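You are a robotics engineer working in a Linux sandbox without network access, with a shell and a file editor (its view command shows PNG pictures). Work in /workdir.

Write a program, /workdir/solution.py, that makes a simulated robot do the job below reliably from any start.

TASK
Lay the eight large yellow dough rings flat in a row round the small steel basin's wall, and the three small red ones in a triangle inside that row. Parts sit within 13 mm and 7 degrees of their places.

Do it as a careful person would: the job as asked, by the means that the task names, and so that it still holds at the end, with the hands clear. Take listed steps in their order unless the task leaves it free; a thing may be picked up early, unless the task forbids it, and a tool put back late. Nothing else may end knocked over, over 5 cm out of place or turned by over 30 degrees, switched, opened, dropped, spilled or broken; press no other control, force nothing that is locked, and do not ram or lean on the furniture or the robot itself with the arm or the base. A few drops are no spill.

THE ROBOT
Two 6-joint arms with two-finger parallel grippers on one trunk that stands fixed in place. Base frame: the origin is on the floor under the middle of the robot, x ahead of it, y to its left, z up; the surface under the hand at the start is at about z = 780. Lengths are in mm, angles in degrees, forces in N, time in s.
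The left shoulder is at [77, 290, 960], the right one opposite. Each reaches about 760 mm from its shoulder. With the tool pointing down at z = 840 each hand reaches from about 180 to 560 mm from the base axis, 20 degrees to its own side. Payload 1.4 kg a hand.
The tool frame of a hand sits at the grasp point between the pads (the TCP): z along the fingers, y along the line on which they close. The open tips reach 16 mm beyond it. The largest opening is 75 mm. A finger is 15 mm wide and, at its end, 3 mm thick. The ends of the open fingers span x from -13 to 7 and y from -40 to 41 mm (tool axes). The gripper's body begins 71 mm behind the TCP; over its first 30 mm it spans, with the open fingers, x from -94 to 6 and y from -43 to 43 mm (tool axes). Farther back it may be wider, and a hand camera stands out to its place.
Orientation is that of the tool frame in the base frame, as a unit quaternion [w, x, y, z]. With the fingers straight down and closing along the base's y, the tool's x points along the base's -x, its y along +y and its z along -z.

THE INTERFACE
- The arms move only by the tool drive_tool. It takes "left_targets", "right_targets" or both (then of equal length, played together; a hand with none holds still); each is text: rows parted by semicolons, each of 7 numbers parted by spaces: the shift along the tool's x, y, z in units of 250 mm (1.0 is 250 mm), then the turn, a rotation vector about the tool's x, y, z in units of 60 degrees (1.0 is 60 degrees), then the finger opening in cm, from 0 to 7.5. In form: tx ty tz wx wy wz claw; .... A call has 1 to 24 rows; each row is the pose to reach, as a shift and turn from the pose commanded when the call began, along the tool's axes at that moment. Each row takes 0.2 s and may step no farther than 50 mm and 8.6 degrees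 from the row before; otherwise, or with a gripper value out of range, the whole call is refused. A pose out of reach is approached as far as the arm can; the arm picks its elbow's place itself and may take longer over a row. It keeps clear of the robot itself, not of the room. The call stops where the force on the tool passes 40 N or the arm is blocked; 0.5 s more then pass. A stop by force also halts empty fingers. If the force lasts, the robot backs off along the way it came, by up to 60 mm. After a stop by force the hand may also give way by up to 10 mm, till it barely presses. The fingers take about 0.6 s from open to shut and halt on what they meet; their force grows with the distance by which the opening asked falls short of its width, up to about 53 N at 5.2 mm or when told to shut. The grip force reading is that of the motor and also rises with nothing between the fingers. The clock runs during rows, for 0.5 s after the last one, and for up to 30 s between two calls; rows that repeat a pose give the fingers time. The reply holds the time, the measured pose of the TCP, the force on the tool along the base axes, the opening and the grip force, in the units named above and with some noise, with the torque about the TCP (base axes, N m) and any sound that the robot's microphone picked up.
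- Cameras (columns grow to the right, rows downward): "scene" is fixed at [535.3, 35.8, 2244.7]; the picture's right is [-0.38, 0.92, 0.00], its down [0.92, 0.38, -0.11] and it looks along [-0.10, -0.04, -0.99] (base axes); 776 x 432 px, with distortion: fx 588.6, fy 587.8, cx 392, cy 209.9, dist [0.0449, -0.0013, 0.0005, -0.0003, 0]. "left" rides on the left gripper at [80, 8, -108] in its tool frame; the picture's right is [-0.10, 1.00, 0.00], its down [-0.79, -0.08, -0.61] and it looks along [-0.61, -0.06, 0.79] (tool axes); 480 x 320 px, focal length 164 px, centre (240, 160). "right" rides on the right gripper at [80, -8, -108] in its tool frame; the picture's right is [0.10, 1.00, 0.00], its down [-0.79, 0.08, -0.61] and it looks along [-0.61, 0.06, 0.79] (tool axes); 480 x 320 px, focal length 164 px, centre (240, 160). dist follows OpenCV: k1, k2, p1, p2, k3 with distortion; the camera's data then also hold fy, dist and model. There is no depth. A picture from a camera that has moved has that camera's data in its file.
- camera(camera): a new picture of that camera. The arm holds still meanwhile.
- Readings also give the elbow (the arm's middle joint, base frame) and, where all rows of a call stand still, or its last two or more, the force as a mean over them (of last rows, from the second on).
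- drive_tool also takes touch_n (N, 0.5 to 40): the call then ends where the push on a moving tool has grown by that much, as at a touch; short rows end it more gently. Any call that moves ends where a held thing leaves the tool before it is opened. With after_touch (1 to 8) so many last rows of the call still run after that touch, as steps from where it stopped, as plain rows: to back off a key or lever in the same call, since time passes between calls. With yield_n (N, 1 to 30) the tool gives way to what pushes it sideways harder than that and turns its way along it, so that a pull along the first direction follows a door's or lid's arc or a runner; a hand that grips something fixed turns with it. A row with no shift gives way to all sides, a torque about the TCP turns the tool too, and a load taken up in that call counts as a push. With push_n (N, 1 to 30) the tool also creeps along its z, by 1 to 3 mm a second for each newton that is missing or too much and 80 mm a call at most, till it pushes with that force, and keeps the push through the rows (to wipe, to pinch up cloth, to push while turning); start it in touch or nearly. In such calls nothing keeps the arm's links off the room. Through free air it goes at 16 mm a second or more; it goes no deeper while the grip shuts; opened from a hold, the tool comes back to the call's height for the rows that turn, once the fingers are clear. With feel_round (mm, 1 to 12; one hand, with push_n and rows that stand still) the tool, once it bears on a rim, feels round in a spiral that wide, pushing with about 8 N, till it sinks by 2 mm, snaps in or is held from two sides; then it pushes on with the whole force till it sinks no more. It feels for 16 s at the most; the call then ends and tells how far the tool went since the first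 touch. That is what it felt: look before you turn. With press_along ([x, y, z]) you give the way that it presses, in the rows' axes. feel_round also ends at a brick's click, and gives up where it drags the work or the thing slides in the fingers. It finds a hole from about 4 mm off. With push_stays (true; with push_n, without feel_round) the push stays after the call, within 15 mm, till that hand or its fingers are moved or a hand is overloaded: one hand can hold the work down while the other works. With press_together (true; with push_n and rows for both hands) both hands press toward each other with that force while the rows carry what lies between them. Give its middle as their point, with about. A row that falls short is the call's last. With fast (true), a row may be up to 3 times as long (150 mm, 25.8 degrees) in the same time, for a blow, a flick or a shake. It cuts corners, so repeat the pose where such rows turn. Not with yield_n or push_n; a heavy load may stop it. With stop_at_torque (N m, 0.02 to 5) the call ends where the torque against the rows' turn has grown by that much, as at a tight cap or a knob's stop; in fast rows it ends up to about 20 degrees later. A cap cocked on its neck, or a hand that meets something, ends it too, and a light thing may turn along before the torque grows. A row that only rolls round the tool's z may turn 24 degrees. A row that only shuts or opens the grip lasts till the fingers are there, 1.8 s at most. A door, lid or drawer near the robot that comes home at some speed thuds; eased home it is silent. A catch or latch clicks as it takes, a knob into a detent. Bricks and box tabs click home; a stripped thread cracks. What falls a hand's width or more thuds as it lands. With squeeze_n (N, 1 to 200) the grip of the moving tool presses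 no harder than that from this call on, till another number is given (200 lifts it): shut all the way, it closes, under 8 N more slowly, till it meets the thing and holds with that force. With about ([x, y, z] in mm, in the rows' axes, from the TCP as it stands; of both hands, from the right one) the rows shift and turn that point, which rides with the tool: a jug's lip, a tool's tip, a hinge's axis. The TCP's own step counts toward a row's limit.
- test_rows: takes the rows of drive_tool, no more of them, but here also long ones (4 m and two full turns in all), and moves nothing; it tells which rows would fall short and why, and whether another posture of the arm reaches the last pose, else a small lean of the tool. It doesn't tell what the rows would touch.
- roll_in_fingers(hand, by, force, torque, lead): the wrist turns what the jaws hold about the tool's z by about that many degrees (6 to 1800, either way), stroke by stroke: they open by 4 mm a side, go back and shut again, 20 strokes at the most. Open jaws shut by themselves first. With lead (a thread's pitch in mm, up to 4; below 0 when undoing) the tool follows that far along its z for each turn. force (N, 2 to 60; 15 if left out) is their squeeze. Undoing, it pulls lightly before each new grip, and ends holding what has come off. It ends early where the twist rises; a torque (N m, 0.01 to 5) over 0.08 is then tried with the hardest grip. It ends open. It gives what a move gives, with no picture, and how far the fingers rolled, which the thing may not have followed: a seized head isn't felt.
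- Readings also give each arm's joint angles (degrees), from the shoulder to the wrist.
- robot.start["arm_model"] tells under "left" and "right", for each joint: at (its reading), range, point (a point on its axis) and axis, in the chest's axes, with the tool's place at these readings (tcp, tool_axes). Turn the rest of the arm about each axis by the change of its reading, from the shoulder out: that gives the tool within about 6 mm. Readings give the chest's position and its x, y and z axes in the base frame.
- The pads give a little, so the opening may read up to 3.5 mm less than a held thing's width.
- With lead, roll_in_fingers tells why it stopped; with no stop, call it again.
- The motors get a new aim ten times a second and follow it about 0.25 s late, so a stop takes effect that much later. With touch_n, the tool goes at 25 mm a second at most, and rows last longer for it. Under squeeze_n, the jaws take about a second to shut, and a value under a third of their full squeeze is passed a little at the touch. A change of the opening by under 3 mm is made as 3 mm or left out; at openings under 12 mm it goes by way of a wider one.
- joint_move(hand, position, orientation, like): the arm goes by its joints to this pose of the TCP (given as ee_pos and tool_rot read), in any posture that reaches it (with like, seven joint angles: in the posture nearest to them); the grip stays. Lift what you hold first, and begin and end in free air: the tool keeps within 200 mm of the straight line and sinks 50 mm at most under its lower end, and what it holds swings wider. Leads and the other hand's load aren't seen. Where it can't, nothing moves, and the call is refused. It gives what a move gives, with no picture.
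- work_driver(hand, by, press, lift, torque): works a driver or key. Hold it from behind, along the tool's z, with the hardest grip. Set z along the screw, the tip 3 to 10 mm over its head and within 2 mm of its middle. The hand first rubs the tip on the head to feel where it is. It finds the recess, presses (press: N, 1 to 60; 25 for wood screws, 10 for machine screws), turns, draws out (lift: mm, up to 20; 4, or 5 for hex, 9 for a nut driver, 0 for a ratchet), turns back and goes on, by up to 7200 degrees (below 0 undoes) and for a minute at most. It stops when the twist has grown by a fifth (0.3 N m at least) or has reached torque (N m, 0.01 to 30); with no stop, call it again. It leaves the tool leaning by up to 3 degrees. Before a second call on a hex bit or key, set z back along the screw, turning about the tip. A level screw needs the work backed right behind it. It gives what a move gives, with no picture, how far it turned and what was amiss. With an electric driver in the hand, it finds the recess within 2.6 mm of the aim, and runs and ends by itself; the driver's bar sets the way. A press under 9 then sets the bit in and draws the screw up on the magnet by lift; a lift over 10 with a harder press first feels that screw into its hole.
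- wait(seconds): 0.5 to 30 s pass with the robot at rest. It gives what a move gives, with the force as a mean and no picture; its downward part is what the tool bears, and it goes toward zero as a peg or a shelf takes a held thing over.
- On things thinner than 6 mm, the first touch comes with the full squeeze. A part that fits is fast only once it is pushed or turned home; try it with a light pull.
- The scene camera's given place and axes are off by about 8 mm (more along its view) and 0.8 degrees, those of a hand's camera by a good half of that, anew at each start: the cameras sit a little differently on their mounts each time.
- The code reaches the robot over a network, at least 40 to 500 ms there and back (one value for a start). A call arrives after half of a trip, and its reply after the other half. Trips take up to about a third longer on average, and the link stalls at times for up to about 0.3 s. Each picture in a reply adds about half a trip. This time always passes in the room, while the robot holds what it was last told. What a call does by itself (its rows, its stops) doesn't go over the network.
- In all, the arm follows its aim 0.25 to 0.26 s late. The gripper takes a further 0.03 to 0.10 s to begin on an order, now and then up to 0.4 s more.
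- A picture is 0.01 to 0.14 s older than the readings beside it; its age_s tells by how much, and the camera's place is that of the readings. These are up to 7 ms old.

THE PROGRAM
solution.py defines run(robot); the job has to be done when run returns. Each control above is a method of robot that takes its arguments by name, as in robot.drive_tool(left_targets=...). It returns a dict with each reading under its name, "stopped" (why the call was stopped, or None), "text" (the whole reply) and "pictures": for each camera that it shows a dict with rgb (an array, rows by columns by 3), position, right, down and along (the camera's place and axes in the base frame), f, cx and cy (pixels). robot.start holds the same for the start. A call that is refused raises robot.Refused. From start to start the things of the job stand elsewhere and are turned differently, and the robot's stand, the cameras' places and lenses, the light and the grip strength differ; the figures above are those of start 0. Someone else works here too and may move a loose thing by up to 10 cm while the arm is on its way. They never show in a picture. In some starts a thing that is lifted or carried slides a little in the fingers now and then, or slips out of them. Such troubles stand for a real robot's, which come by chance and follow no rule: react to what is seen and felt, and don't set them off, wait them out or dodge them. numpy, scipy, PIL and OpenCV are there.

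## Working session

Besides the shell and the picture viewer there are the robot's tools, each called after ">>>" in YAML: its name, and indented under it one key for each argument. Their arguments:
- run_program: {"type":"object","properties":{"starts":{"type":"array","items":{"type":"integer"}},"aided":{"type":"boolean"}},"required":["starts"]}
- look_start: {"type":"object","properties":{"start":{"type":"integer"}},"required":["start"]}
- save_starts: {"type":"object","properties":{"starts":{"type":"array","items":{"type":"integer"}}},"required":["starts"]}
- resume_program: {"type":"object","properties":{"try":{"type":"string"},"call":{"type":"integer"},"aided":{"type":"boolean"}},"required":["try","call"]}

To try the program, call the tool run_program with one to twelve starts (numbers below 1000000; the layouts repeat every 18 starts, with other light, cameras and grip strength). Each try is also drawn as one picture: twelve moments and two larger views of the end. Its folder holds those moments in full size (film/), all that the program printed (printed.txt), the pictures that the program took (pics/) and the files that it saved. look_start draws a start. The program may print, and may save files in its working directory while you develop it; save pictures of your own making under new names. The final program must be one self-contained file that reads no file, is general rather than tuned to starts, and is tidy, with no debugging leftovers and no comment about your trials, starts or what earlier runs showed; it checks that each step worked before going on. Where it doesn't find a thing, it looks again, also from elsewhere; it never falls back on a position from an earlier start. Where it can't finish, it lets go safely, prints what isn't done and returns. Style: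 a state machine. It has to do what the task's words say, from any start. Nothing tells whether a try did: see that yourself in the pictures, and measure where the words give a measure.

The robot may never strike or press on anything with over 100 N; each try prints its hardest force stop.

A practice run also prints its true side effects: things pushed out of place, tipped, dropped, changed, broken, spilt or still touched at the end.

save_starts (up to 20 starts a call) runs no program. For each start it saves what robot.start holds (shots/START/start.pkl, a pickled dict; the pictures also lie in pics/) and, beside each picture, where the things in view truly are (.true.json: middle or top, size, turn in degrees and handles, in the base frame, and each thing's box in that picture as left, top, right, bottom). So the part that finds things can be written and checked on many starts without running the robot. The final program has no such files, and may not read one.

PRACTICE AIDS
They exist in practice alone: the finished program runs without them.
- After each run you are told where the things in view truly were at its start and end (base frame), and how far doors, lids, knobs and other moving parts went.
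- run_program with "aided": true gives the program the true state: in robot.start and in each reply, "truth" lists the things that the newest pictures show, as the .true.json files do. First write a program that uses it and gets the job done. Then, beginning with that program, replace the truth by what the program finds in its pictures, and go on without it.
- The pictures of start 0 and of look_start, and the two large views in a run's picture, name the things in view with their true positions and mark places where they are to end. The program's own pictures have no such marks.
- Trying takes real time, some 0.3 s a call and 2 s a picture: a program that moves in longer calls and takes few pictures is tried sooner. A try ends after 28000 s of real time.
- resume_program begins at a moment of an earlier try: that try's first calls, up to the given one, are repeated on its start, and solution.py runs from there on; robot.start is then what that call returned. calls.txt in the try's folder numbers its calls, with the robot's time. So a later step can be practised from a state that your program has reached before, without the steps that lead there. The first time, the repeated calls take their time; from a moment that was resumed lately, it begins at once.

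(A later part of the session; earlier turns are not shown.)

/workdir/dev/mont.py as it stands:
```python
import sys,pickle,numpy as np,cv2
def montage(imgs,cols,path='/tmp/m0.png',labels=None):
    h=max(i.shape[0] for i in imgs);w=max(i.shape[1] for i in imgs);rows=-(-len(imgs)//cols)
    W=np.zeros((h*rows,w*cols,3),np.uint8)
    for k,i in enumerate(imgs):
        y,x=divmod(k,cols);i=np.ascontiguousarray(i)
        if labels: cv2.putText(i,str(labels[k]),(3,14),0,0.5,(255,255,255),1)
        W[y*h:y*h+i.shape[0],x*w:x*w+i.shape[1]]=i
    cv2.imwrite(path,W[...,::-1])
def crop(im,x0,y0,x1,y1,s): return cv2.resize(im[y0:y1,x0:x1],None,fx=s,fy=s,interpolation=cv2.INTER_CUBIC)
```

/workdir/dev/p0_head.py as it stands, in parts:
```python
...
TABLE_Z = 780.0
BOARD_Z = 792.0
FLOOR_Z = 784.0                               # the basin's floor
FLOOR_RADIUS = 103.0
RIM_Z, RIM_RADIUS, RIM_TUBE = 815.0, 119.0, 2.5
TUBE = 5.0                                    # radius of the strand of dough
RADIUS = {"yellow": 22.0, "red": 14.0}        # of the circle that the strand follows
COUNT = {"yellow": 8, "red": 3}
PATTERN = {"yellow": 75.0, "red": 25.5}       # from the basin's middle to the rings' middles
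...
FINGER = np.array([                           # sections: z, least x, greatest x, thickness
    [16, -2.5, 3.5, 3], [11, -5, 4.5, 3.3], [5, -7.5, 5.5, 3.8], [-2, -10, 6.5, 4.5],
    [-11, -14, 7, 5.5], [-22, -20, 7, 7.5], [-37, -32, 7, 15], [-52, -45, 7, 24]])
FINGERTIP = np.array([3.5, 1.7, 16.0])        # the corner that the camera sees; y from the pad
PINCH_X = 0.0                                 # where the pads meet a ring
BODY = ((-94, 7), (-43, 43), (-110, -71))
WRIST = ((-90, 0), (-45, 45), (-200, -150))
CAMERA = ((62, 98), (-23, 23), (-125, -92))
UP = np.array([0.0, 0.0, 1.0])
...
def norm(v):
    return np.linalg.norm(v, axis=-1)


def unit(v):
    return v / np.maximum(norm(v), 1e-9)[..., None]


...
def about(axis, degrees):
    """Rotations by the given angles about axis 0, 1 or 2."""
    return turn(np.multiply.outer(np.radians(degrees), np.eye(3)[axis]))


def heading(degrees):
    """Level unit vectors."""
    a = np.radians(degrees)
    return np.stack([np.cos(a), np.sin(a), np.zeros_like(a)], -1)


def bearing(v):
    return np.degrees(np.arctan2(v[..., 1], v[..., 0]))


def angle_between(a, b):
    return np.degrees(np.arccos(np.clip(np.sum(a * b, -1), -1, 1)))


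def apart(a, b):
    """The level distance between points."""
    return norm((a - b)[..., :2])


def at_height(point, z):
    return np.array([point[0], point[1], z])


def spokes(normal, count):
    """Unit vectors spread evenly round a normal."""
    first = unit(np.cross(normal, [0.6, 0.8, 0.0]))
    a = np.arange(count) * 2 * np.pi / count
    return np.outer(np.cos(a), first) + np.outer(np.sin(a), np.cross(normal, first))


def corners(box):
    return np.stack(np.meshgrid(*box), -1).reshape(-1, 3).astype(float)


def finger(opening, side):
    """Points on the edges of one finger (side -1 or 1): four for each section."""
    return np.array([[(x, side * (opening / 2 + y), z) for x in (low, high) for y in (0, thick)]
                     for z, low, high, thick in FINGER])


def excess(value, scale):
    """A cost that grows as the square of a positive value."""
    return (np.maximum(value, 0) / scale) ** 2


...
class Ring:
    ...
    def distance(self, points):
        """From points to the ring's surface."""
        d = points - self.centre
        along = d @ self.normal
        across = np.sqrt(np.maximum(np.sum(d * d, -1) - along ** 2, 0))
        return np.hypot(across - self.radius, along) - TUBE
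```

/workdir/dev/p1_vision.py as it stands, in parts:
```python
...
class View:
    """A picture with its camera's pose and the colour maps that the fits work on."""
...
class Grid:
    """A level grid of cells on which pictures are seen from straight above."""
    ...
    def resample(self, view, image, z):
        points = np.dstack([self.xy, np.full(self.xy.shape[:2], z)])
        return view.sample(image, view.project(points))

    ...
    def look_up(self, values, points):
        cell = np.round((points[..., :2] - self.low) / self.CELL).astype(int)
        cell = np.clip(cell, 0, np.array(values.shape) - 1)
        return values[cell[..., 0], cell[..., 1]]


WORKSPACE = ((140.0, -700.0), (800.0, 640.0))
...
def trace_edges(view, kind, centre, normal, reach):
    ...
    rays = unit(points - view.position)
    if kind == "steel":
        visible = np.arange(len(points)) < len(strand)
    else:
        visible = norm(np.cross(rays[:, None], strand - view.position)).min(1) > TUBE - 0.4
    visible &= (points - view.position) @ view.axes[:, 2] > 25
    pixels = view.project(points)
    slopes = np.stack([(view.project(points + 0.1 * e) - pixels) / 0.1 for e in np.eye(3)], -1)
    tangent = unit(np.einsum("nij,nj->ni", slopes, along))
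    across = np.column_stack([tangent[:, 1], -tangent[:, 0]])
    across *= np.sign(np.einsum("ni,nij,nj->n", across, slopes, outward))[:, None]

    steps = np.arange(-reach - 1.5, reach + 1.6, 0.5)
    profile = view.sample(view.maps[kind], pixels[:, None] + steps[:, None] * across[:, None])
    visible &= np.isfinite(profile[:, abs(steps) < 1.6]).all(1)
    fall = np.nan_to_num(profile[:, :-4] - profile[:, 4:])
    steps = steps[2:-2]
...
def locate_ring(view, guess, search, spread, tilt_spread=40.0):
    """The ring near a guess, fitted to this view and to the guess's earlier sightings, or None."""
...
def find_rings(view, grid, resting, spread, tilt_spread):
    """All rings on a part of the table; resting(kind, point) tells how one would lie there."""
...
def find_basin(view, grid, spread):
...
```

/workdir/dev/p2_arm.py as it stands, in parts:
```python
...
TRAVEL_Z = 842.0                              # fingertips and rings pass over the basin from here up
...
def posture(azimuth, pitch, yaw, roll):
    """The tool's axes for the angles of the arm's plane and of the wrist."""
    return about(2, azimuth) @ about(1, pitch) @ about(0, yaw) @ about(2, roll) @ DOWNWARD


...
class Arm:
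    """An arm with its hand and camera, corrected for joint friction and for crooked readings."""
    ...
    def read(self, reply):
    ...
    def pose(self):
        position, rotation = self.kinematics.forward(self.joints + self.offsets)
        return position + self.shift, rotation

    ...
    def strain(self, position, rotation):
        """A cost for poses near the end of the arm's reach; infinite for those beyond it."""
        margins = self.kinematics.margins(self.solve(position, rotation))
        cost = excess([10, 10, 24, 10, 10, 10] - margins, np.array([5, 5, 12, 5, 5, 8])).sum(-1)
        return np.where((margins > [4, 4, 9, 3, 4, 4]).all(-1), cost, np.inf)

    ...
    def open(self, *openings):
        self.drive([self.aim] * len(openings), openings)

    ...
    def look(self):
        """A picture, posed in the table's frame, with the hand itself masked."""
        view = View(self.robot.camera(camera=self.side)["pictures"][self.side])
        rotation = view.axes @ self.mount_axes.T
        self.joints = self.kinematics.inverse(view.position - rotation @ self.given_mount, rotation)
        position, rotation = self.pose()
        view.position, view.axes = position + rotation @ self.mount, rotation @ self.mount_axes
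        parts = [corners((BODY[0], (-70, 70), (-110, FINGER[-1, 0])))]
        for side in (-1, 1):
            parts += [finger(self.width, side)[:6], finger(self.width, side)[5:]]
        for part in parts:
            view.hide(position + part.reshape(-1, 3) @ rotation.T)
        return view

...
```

View /tmp/m0.png

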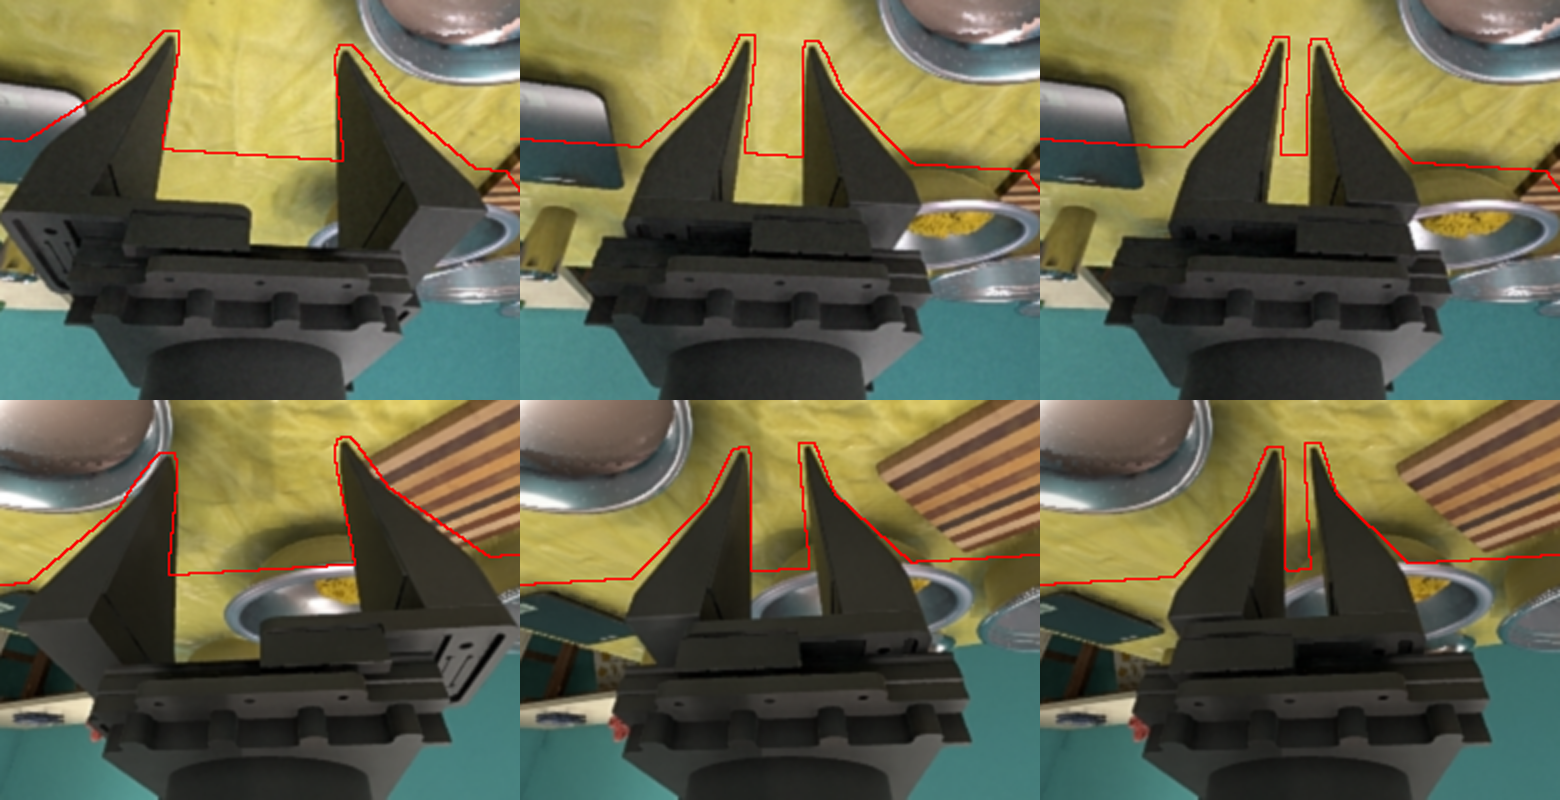

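```bash
cd /workdir/dev; sed -i 's/corners((BODY\[0\], (-70, 70), (-110, FINGER\[-1, 0\])))/corners((BODY[0], (-62, 62), (-110, -58)))/' p2_arm.py; cat > a.py <<'E'
from mont import *
exec(''.join(open(f).read() for f in ('p0_head.py','p1_vision.py','p2_arm.py')))
np.set_printoptions(precision=2,suppress=True,linewidth=170)
class Fake: pass
for run,tags in (('007_start5',('A1','B1','Blift','G1','Glift','F1')),('008_start5',('lift 10.5 200','lift 10 200','lift 9.5 200','lift 8.5 200'))):
    st,L=pickle.load(open(f'/workdir/runs/{run}/log.pkl','rb'));rob=Fake();rob.start=st;A=Arm(rob,'left');A.mount=A.mount+[1.11,1.94,.87]
    for i,(n,t,k,r) in enumerate(L):
        if n=='camera' and t in tags and k['camera']=='left':
            A.read(dict(L[i-1][3],stopped=None));rob.camera=lambda camera:r;v=A.look();p,R=A.pose()
            g=locate_ring(v,Ring('yellow',p+R@[0,-22,12],UP),7.5,(4,4,4),25)
            if g: c=(g.centre-p)@R;nt=g.normal@R;print(t,c,nt,'q %.2f'%g.quality,'tilt %.1f'%g.tilt,'tip above ring bottom %.1f'%((p+R@[0.5,0,16]-g.centre)@g.normal+5),A.width)
E
python3 a.py
cat > p3_plan.py <<'E'


# ---------------------------------------------------------------------------- the table

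class Table:
    """What a scene picture shows: the basin, the boards, the rings and any other things."""

    def __init__(self, view, basin):
        self.basin = basin                    # the middle of its rim
        grid = self.grid = Grid(*WORKSPACE)
        yellowness, redness = (np.nan_to_num(grid.resample(view, image, BOARD_Z))
                               for image in (view.yellowness, view.redness))
        cloth = (yellowness > view.cloth - 0.17) & (abs(redness) < 0.1)
        in_basin = apart(grid.xy, basin[:2]) < RIM_RADIUS + 10
        wood = (redness > 0.1) & (redness < 0.36) & (yellowness < view.cloth) & ~in_basin
        wood = ndimage.binary_opening(wood, np.ones((5, 5)))
        labels, count = ndimage.label(wood)
        boards = np.zeros(wood.shape, np.uint8)
        for label in range(1, count + 1):
            cells = np.argwhere(labels == label)[:, ::-1].astype(np.int32)
            box = cv2.minAreaRect(cells)
            if min(box[1]) * grid.CELL > 60 and len(cells) > 0.55 * box[1][0] * box[1][1]:
                cv2.fillConvexPoly(boards, np.int32(np.round(16 * cv2.boxPoints(box))), 1, shift=4)
        outside, inside = (ndimage.distance_transform_edt(mask) for mask in (boards == 0, boards == 1))
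        self.off_board = ndimage.gaussian_filter((outside - inside) * grid.CELL, 1.5)
        self.bare_board = ndimage.distance_transform_edt(wood & (boards == 1)) * grid.CELL
        top = np.zeros(wood.shape, np.uint8)
        cells = np.argwhere(ndimage.binary_opening(cloth, np.ones((7, 7))))[:, ::-1].astype(np.int32)
        cv2.fillConvexPoly(top, cv2.convexHull(cells), 1)
        others = (top == 1) & ~cloth & ~in_basin & (self.off_board > 8) & (redness < 0.3)
        self.others = ndimage.binary_dilation(ndimage.binary_opening(others, np.ones((17, 17))), iterations=10)
        self.rings = find_rings(view, grid, self.resting, (30, 30, 1.5), 6.0)
        for ring in self.rings:
            guess = self.resting(ring.kind, ring.centre)
            ring.centre, ring.normal, ring.sightings = guess.centre, guess.normal, []

    def holds(self, point):
        """Whether a point lies over the basin."""
        return apart(point, self.basin) < RIM_RADIUS

    def resting(self, kind, point):
        """A ring as it would lie at a point: flat, or leaning on a board's edge."""
        point = at_height(point, TABLE_Z + TUBE)
        beyond = self.grid.look_up(self.off_board, point)
        if self.holds(point):
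            return Ring(kind, at_height(point, FLOOR_Z + TUBE))
        if beyond < 0:
            return Ring(kind, at_height(point, BOARD_Z + TUBE))
        if beyond > RADIUS[kind] + 2:
            return Ring(kind, point)
        around = spokes(UP, 12)
        away = unit(self.grid.look_up(self.off_board, point + 8 * around) @ around)
        lean = np.arctan2(BOARD_Z - TABLE_Z, RADIUS[kind] + beyond)
        return Ring(kind, point + UP * RADIUS[kind] * np.sin(lean), UP * np.cos(lean) + away * np.sin(lean))

    def height(self, points):
        """Of the floor, board or cloth under points."""
        outside = np.where(self.grid.look_up(self.off_board, points) < 3, BOARD_Z, TABLE_Z)
        return np.where(self.holds(points), FLOOR_Z, outside)

    def wall_distance(self, points):
        """From points to the basin's wall, taken in a section through its middle."""
        foot, top = np.array([FLOOR_RADIUS + RIM_TUBE, FLOOR_Z]), np.array([RIM_RADIUS, RIM_Z])
        offset = np.stack([apart(points, self.basin), points[..., 2]], -1) - foot
        part = np.clip(offset @ (top - foot) / np.sum((top - foot) ** 2), 0, 1)
        return norm(offset - part[..., None] * (top - foot)) - RIM_TUBE

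    def places(self, kind):
        """Where the rings of a kind belong, the farthest from the robot first."""
        angles = 360 * np.arange(COUNT[kind]) / COUNT[kind]
        places = at_height(self.basin, FLOOR_Z + TUBE) + PATTERN[kind] * heading(angles)
        return places[np.argsort(-apart(places, np.array([0.0, 150.0, 0.0])))]

    def is_placed(self, ring):
        return not ring.faulty and apart(self.places(ring.kind), ring.centre).min() < 8

    def gaps(self, kind, points, but=None):
        """For a ring at each point: its gap to the basin's wall (first) and to each other ring."""
        outer = RADIUS[kind] + TUBE
        wall = np.where(self.holds(points), FLOOR_RADIUS - outer - apart(points, self.basin), 50.0)
        return np.array([wall] + [apart(points, ring.centre) - outer - ring.radius - TUBE
                                  for ring in self.rings if ring is not but])

    def roomiest(self, kind, place, but=None):
        """The point near a place that leaves a ring room all round, and its least gap."""
        steps = np.arange(-6, 6.1, 0.5)
        shifts = corners((steps, steps, [0]))
        shifts = shifts[norm(shifts) <= 6]
        gaps = self.gaps(kind, place + shifts, but)
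        best = np.argmin(excess(4 - gaps, 1).sum(0) + excess(norm(shifts), 2.5))
        return place + shifts[best], gaps[:, best].min()

    def spare_spots(self, kind, but=None):
        """Points on the bare boards and in the basin where a ring can be laid aside."""
        cells = self.grid.xy[::12, ::12][self.bare_board[::12, ::12] > RADIUS[kind] + 12]
        spots = [at_height(cell, BOARD_Z + TUBE) for cell in cells]
        spots += [at_height(self.basin, FLOOR_Z + TUBE) + shift
                  for shift in np.vstack([np.zeros(3), 30 * spokes(UP, 6), 60 * spokes(UP, 12)])]
        return [spot for spot in spots if self.gaps(kind, spot, but).min() > 8]


# ---------------------------------------------------------------------------- planning

APPROACH_OPENING, PINCH_OPENING, RELEASE_OPENING = 23.0, 11.0, 17.0
WRIST_ANGLES = corners((np.arange(-42, 19, 6), np.arange(-30, 31, 10), np.arange(-110, 111, 10)))
SIDES = np.repeat([-1, 1], len(WRIST_ANGLES))
POSTURES = np.tile(posture(0.0, *WRIST_ANGLES.T), (2, 1, 1))


@dataclass
class Grips:
    """Ways for a hand to pinch a ring's wall; each field has one entry for each way."""
    rotation: np.ndarray
    position: np.ndarray
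    side: np.ndarray                          # -1 or 1: the finger that is outside the ring
    normal: np.ndarray                        # the ring's normal in the tool frame
    cost: np.ndarray

    def __getitem__(self, index):
        return Grips(*(values[index] for values in vars(self).values()))

    def best(self, count):
        order = np.argsort(self.cost)[:count]
        return self[order[np.isfinite(self.cost[order])]]


def find_grips(arm, table, ring, picking, but):
    """The ways to take a ring where it lies, or to lay one there; but is the ring that moves."""
    rotation = about(2, bearing(ring.centre - arm.kinematics.base)) @ POSTURES
    closing, normal = rotation[:, :, 1], ring.normal @ rotation
    outward = SIDES[:, None] * unit(closing - np.outer(normal[:, 1], ring.normal))
    pinch = ring.centre + ring.radius * outward

    # The fingers go as far past the middle of the strand as the surface under it lets them.
    ends = np.array([(x - PINCH_X, y, 0) for x in FINGER[0, 1:3] for y in (-8.5, 8.5)]) @ rotation.swapaxes(1, 2)
    opened = pinch[:, None] + 1.5 * ends
    surface = np.maximum(table.height(pinch[:, None] + ends), table.height(opened))
    if ring.tilt < 10:
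        surface = np.maximum(surface - 12 * (ring.centre[2] > BOARD_Z), ring.centre[2] - TUBE)
    room = ((pinch[:, None] + ends)[..., 2] - surface).min(1) / -rotation[:, 2, 2]
    depth = np.minimum(room, 5.0)
    position = pinch - np.einsum("nij,nj->ni", rotation, np.outer(FINGER[0, 0] - depth, UP) + (PINCH_X, 0, 0))

    slant = abs(np.degrees(np.arcsin(np.clip(normal[:, :2], -1, 1))))
    cost = excess(angle_between(-rotation[:, :, 2], UP), 30)
    if picking:
        to_camera = unit(arm.mount - FINGERTIP)
        cost += excess(slant[:, 0], 30) + excess(slant[:, 1], 20) + excess(4 - depth, 1.5)
        cost += excess(angle_between(normal, to_camera) - 45, 12)
        cost[(depth < 1.8) | (slant.max(1) > 36)] = np.inf
    else:
        cost += excess(-depth, 3)
    above = position + (TRAVEL_Z + 5 - pinch[:, 2:]) * UP
    cost += np.maximum(arm.strain(position, rotation), arm.strain(above, rotation))
    grips = Grips(rotation, position, SIDES, normal, cost).best(1600)

    opening = APPROACH_OPENING if picking else RELEASE_OPENING
    hand = np.vstack([np.stack([finger(opening, -1), finger(opening, 1)], 1).reshape(-1, 3),
                      corners(BODY), corners(CAMERA), corners(WRIST)])
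    points = grips.position[:, None] + hand @ grips.rotation.swapaxes(1, 2)
    tips, upper = points[:, hand[:, 2] > -12], points[:, hand[:, 2] < -12]
    clear = (upper[..., 2] - table.height(upper)).min(1) - 10
    if apart(ring.centre, table.basin) < RIM_RADIUS + 150:
        clear = np.minimum(clear, table.wall_distance(points).min(1))
    for other in table.rings:
        if other is not but and apart(other.centre, ring.centre) < 90:
            clear = np.minimum(clear, other.distance(tips).min(1))
    over_others = table.grid.look_up(table.others, points).sum(1)
    grips.cost += np.where(clear > 0.5, excess(8 - clear, 3), np.inf) + np.sqrt(4 * over_others)
    return grips.best(400)


def pair_up(picks, drops):
    """The cheapest pick for any of the drops, and that cost; a ring keeps its slant in the fingers."""
    if not len(picks.cost) or not len(drops.cost):
        return None, np.inf
    slant = np.degrees(np.arccos(np.clip(picks.normal @ drops.normal.T, -1, 1)))
    cost = picks.cost[:, None] + drops.cost + excess(slant, 10)
    cost[(picks.side[:, None] != drops.side) | (slant > 40)] = np.inf
    best = np.argmin(cost.min(1))
    return picks[best], cost[best].min()


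def viewpoint(arm, point, roll):
    """A pose from which the hand camera sees a point just beyond the fingers, or None."""
    pitch, yaw, turned = corners((np.arange(-40, 11, 5), [-15, 0, 15], roll + np.arange(-60, 61, 20))).T
    rotation = posture(bearing(point - arm.kinematics.base), pitch, yaw, turned)
    sight = arm.mount + 270 * arm.mount_axes @ unit(np.array([0, -0.27, 1]))
    position = point - rotation @ sight
    slant = angle_between(rotation @ (arm.mount - sight), UP)
    cost = arm.strain(position, rotation) + excess(slant, 25) + excess(abs(turned - roll), 25) + excess(abs(yaw), 15)
    cost[(position[:, 2] < TRAVEL_Z + 25) | (apart(position, arm.kinematics.base) < 200)] = np.inf
    best = np.argmin(cost)
    return (position[best], rotation[best]) if np.isfinite(cost[best]) else None
E
cat > t_table.py <<'E'
from mont import *
import json,time
exec(''.join(open(f).read() for f in ('p0_head.py','p1_vision.py','p2_arm.py','p3_plan.py')))
np.set_printoptions(precision=1,suppress=True,linewidth=170)
ims=[]
for s in range(18):
    st=pickle.load(open(f'/workdir/shots/{s}/start.pkl','rb'));T=json.load(open(f'/workdir/shots/{s}/pics/000_scene.true.json'))['things']
    t0=time.time();v=View(st['pictures']['scene']);b=find_basin(v,Grid(*WORKSPACE),(30,30,1.5));t=Table(v,b);dt=time.time()-t0
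    TR=[x for x in T if 'dough ring' in x['name']];A=np.array([r.centre for r in t.rings]);B=np.array([x['centre'] for x in TR])
    d=norm(A[:,None,:2]-B[None,:,:2]);j=d.argmin(1);ok=d.min(1)<40
    X=np.c_[A[ok,:2],np.ones(ok.sum())];M=np.linalg.lstsq(X,B[j[ok],:2],rcond=None)[0];res=X@M-B[j[ok],:2]
    print(s,'%.1fs'%dt,len(t.rings),len(TR),(~ok).sum(),'res %.1f'%norm(res).max(),' '.join('%s%d/%d'%(r.kind[0],r.tilt,TR[k]['tilt']) for r,k,o in zip(t.rings,j,ok) if o and (r.tilt or TR[k]['tilt'])))
    im=np.nan_to_num(np.dstack([t.grid.resample(v,v.rgb[...,c],792) for c in range(3)])).astype(np.uint8)
    for m,c in ((t.off_board<0,(0,255,255)),(t.others,(255,0,255))):
        m=m.astype(np.uint8);im[m>cv2.erode(m,np.ones((4,4)))]=c
    for p in t.spare_spots('yellow'): cv2.circle(im,tuple(np.int32((p[:2]-t.grid.low)/2)[::-1]),2,(255,255,255),-1)
    ims.append(cv2.resize(im,None,fx=.75,fy=.75,interpolation=cv2.INTER_AREA))
montage(ims,3,labels=range(18))
E
export OMP_NUM_THREADS=1; python3 t_table.py
```

```text
A1 [ -3.88 -18.43  13.34] [-0.14 -0.1  -0.98] q 0.78 tilt 7.0 tip above ring bottom -0.1 11.2
B1 [ -2.86 -19.72  12.81] [-0.22 -0.04 -0.97] q 0.84 tilt 2.2 tip above ring bottom 0.3 11.6
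Blift [ -2.69 -19.03  12.07] [-0.21 -0.05 -0.98] q 0.88 tilt 2.8 tip above ring bottom -0.5 11.4
F1 [  6.98 -20.1   15.16] [-0.24 -0.01 -0.97] q 0.84 tilt 1.3 tip above ring bottom 5.5 10.4
G1 [ -4.42 -18.82  14.8 ] [-0.2  -0.04 -0.98] q 0.79 tilt 2.7 tip above ring bottom 2.0 10.8
Glift [ -5.61 -19.37  17.31] [-0.19 -0.05 -0.98] q 0.83 tilt 3.1 tip above ring bottom 4.1 10.5
lift 10.5 200 [ -4.72 -17.92  11.19] [ 0.08 -0.23 -0.97] q 0.79 tilt 14.8 tip above ring bottom -3.3 10.9
lift 10 200 [ -4.98 -17.78  14.27] [-0.01 -0.16 -0.99] q 0.83 tilt 9.3 tip above ring bottom 0.5 10.4
lift 9.5 200 [ -4.04 -16.81  13.06] [ 0.03 -0.28 -0.96] q 0.71 tilt 16.3 tip above ring bottom -2.3 9.5
lift 8.5 200 [ -5.66 -15.67  14.74] [ 0.02 -0.33 -0.94] q 0.78 tilt 20.7 tip above ring bottom -1.2 9.0
0 0.7s 9 11 0 res 0.8 y0/24
1 0.7s 11 11 0 res 0.7 y18/17 r30/32
2 0.6s 10 11 0 res 2.0 y25/30 y24/27 y17/19
3 0.8s 8 11 0 res 1.6 y0/20
4 0.8s 11 11 0 res 1.2 y23/20 y0/23 y27/29 y21/22 r38/47 r38/46
5 0.9s 11 11 0 res 1.5 r37/0
6 0.7s 9 11 0 res 1.9 y0/21 y0/26 r29/25
7 0.8s 9 11 0 res 1.5 y18/20 y19/20 r28/24
8 0.7s 11 11 0 res 1.0 y27/28 r31/39
9 0.8s 11 11 0 res 0.7 
10 0.8s 11 11 0 res 1.0 y0/18 y0/24
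11 0.9s 11 11 0 res 0.9 y0/19 r26/27
12 0.8s 11 11 0 res 1.3 
13 0.8s 8 11 0 res 2.6 r36/37 r33/32
14 0.9s 11 11 0 res 0.8 y0/24 y25/18 r30/36 r34/40
15 0.9s 10 11 0 res 0.7 y20/18
16 0.7s 8 11 0 res 1.2 y0/20 y0/26
17 0.8s 7 11 0 res 0.7 y0/21 y0/25 r0/37
```

View /tmp/m0.png

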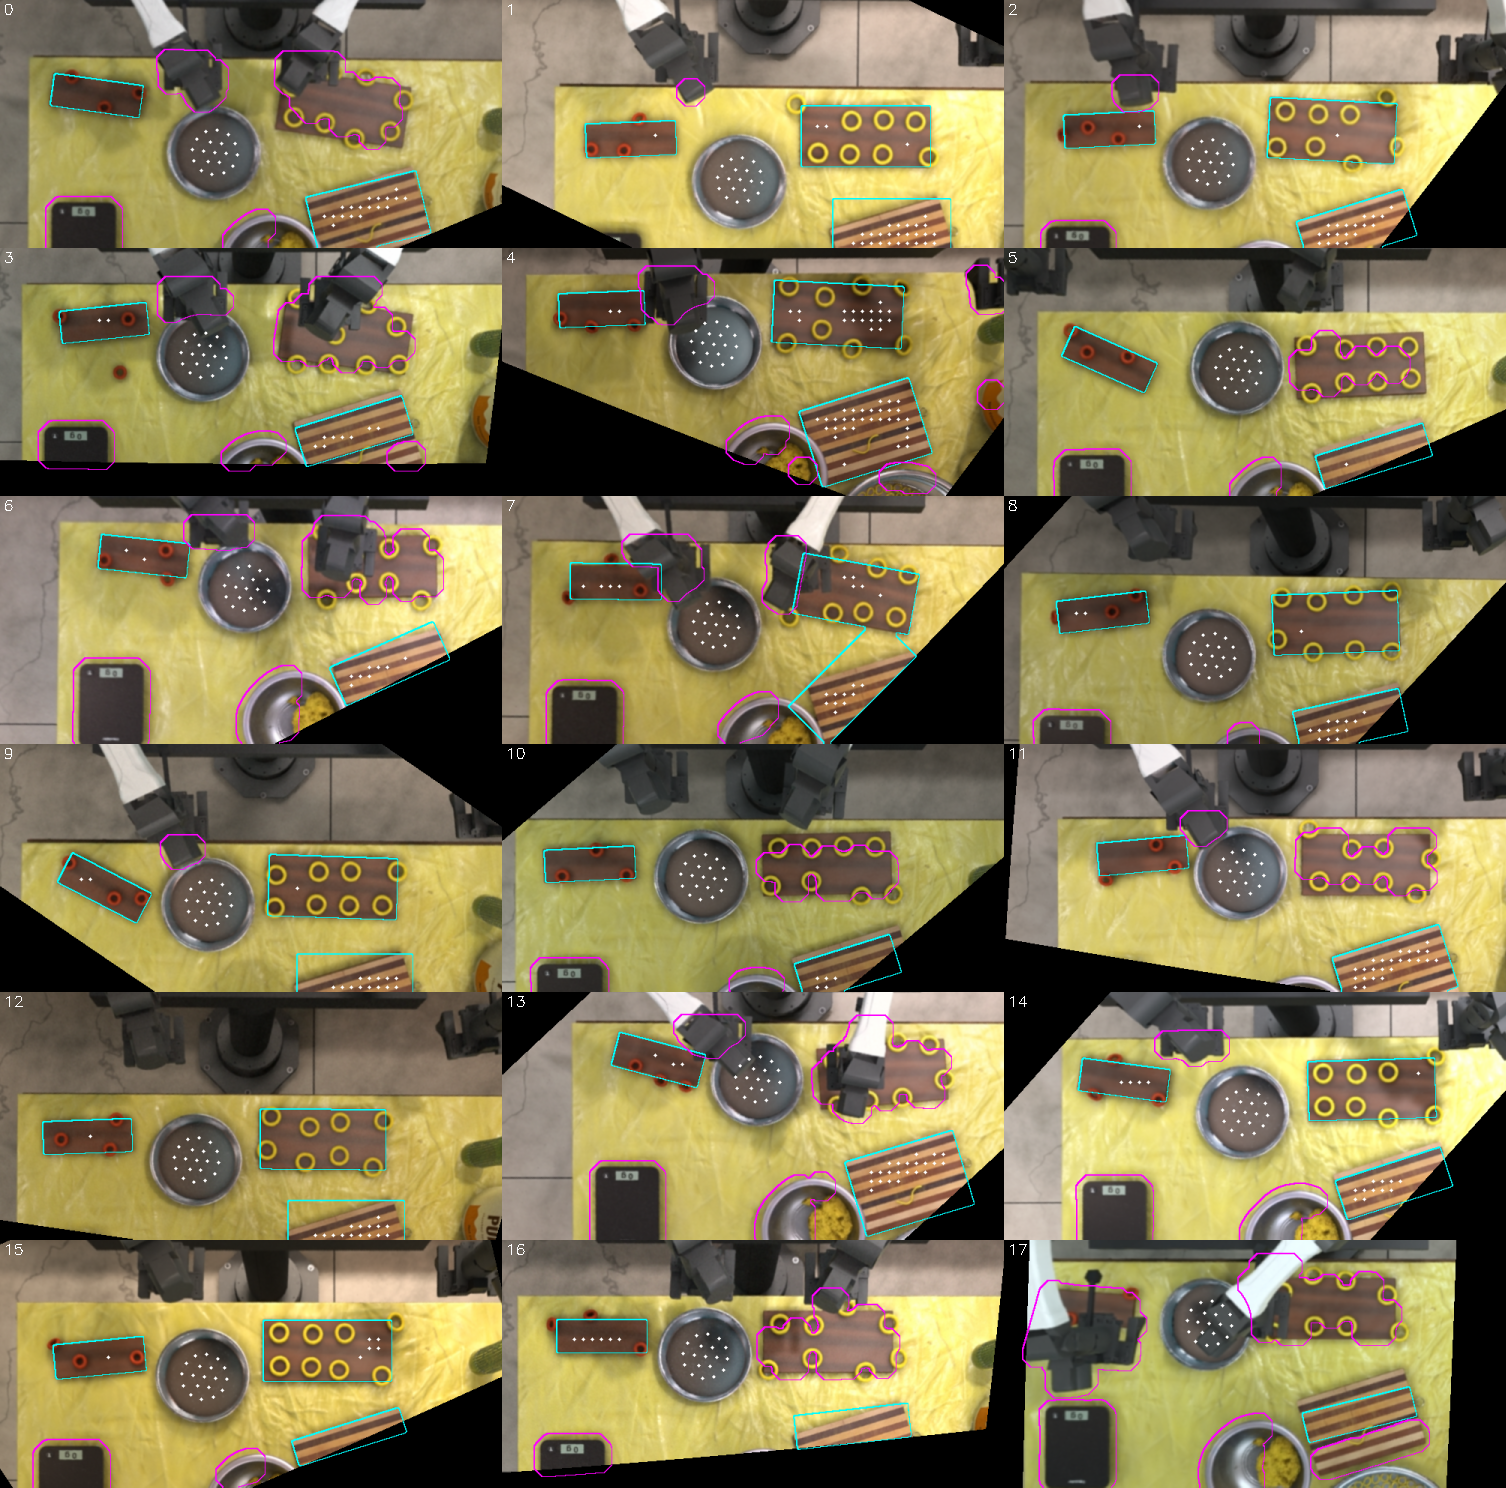

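```bash
cd /workdir/dev; ls -la; cat p0_head.py
```

```text
total 132
drwxr-xr-x 2 agent agent  4096 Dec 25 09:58 .
drwxr-xr-x 7 agent agent  4096 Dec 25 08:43 ..
-rw-r--r-- 1 agent agent   918 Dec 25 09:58 a.py
-rw-r--r-- 1 agent agent  2691 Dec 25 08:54 arm0.py
-rw-r--r-- 1 agent agent  2504 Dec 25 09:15 arm1.py
-rw-r--r-- 1 agent agent  2138 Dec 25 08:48 calib0.py
-rw-r--r-- 1 agent agent  3655 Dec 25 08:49 calib1.py
-rw-r--r-- 1 agent agent  2111 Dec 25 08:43 exp1.py
-rw-r--r-- 1 agent agent  1473 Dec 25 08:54 exp2.py
-rw-r--r-- 1 agent agent  3876 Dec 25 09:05 exp3.py
-rw-r--r-- 1 agent agent  2633 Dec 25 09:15 exp4.py
-rw-r--r-- 1 agent agent  2507 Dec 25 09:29 exp5.py
-rw-r--r-- 1 agent agent  1928 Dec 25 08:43 kin.py
-rw-r--r-- 1 agent agent   508 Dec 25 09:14 lagstat.py
-rw-r--r-- 1 agent agent   581 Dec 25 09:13 mont.py
-rw-r--r-- 1 agent agent  4774 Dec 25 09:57 p0_head.py
-rw-r--r-- 1 agent agent 14361 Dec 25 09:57 p1_vision.py
-rw-r--r-- 1 agent agent 15076 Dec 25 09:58 p2_arm.py
-rw-r--r-- 1 agent agent 10666 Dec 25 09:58 p3_plan.py
-rw-r--r-- 1 agent agent  2597 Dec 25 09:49 t_finger.py
-rw-r--r-- 1 agent agent  1473 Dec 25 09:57 t_kin.py
-rw-r--r-- 1 agent agent  1269 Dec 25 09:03 t_scene.py
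-rw-r--r-- 1 agent agent  1457 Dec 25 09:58 t_table.py
-rw-r--r-- 1 agent agent  2469 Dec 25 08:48 vis0.py
"""Lay eight yellow dough rings round the basin's wall and three red ones inside them.

The job is a state machine that looks afresh before every transfer:

    CALIBRATE -> SURVEY -> DECIDE -> PICK -> PLACE -> SURVEY -> ... -> INSPECT -> FINISH

The scene camera tells what lies where; the hand cameras guide each grasp and each
setting down.  A ring is pinched lightly by its wall.  Where the hand that reaches a ring
does not reach its place, it lays the ring down within reach of the other hand.

Lengths are in mm and angles in degrees, in the base frame unless said otherwise.
"""
from dataclasses import dataclass, field, replace

import cv2
import numpy as np
from scipy import ndimage
from scipy.optimize import least_squares
from scipy.spatial.transform import Rotation

# The things of the job.
TABLE_Z = 780.0
BOARD_Z = 792.0
FLOOR_Z = 784.0                               # the basin's floor
FLOOR_RADIUS = 103.0
RIM_Z, RIM_RADIUS, RIM_TUBE = 815.0, 119.0, 2.5
TUBE = 5.0                                    # radius of the strand of dough
RADIUS = {"yellow": 22.0, "red": 14.0}        # of the circle that the strand follows
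COUNT = {"yellow": 8, "red": 3}
PATTERN = {"yellow": 75.0, "red": 25.5}       # from the basin's middle to the rings' middles

# The hand, in its tool frame.
FINGER = np.array([                           # sections: z, least x, greatest x, thickness
    [16, -2.5, 3.5, 3], [11, -5, 4.5, 3.3], [5, -7.5, 5.5, 3.8], [-2, -10, 6.5, 4.5],
    [-11, -14, 7, 5.5], [-22, -20, 7, 7.5], [-37, -32, 7, 15], [-52, -45, 7, 24]])
FINGERTIP = np.array([3.5, 1.7, 16.0])        # the corner that the camera sees; y from the pad
PINCH_X = 0.0                                 # where the pads meet a ring
BODY = ((-94, 7), (-43, 43), (-110, -71))
WRIST = ((-90, 0), (-45, 45), (-200, -150))
CAMERA = ((62, 98), (-23, 23), (-125, -92))

UP = np.array([0.0, 0.0, 1.0])
DOWNWARD = np.diag([-1.0, 1.0, -1.0])         # the tool's axes with the fingers straight down


# ---------------------------------------------------------------------------- geometry

def norm(v):
    return np.linalg.norm(v, axis=-1)


def unit(v):
    return v / np.maximum(norm(v), 1e-9)[..., None]


def turn(vector):
    """The rotation matrices of rotation vectors (radians)."""
    return Rotation.from_rotvec(np.array(vector, float)).as_matrix()


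def turn_vector(matrix):
    return Rotation.from_matrix(matrix).as_rotvec()


def about(axis, degrees):
    """Rotations by the given angles about axis 0, 1 or 2."""
    return turn(np.multiply.outer(np.radians(degrees), np.eye(3)[axis]))


def heading(degrees):
    """Level unit vectors."""
    a = np.radians(degrees)
    return np.stack([np.cos(a), np.sin(a), np.zeros_like(a)], -1)


def bearing(v):
    return np.degrees(np.arctan2(v[..., 1], v[..., 0]))


def angle_between(a, b):
    return np.degrees(np.arccos(np.clip(np.sum(a * b, -1), -1, 1)))


def apart(a, b):
    """The level distance between points."""
    return norm((a - b)[..., :2])


def at_height(point, z):
    return np.array([point[0], point[1], z])


def spokes(normal, count):
    """Unit vectors spread evenly round a normal."""
    first = unit(np.cross(normal, [0.6, 0.8, 0.0]))
    a = np.arange(count) * 2 * np.pi / count
    return np.outer(np.cos(a), first) + np.outer(np.sin(a), np.cross(normal, first))


def corners(box):
    return np.stack(np.meshgrid(*box), -1).reshape(-1, 3).astype(float)


def finger(opening, side):
    """Points on the edges of one finger (side -1 or 1): four for each section."""
    return np.array([[(x, side * (opening / 2 + y), z) for x in (low, high) for y in (0, thick)]
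                     for z, low, high, thick in FINGER])


def excess(value, scale):
    """A cost that grows as the square of a positive value."""
    return (np.maximum(value, 0) / scale) ** 2


@dataclass(eq=False)
class Ring:
    kind: str
    centre: np.ndarray
    normal: np.ndarray = field(default_factory=UP.copy)
    quality: float = 0.0                      # the share of its visible outline that was found
    sightings: list = field(default_factory=list)     # (view, centre in that view)
    examined: bool = False                    # a hand camera has measured how it lies
    faulty: bool = False                      # it rests on another ring or on the wall
    tries: int = 0

    @property
    def radius(self):
        return RADIUS[self.kind]

    @property
    def tilt(self):
        return float(angle_between(self.normal, UP))

    def distance(self, points):
        """From points to the ring's surface."""
        d = points - self.centre
        along = d @ self.normal
        across = np.sqrt(np.maximum(np.sum(d * d, -1) - along ** 2, 0))
        return np.hypot(across - self.radius, along) - TUBE
```

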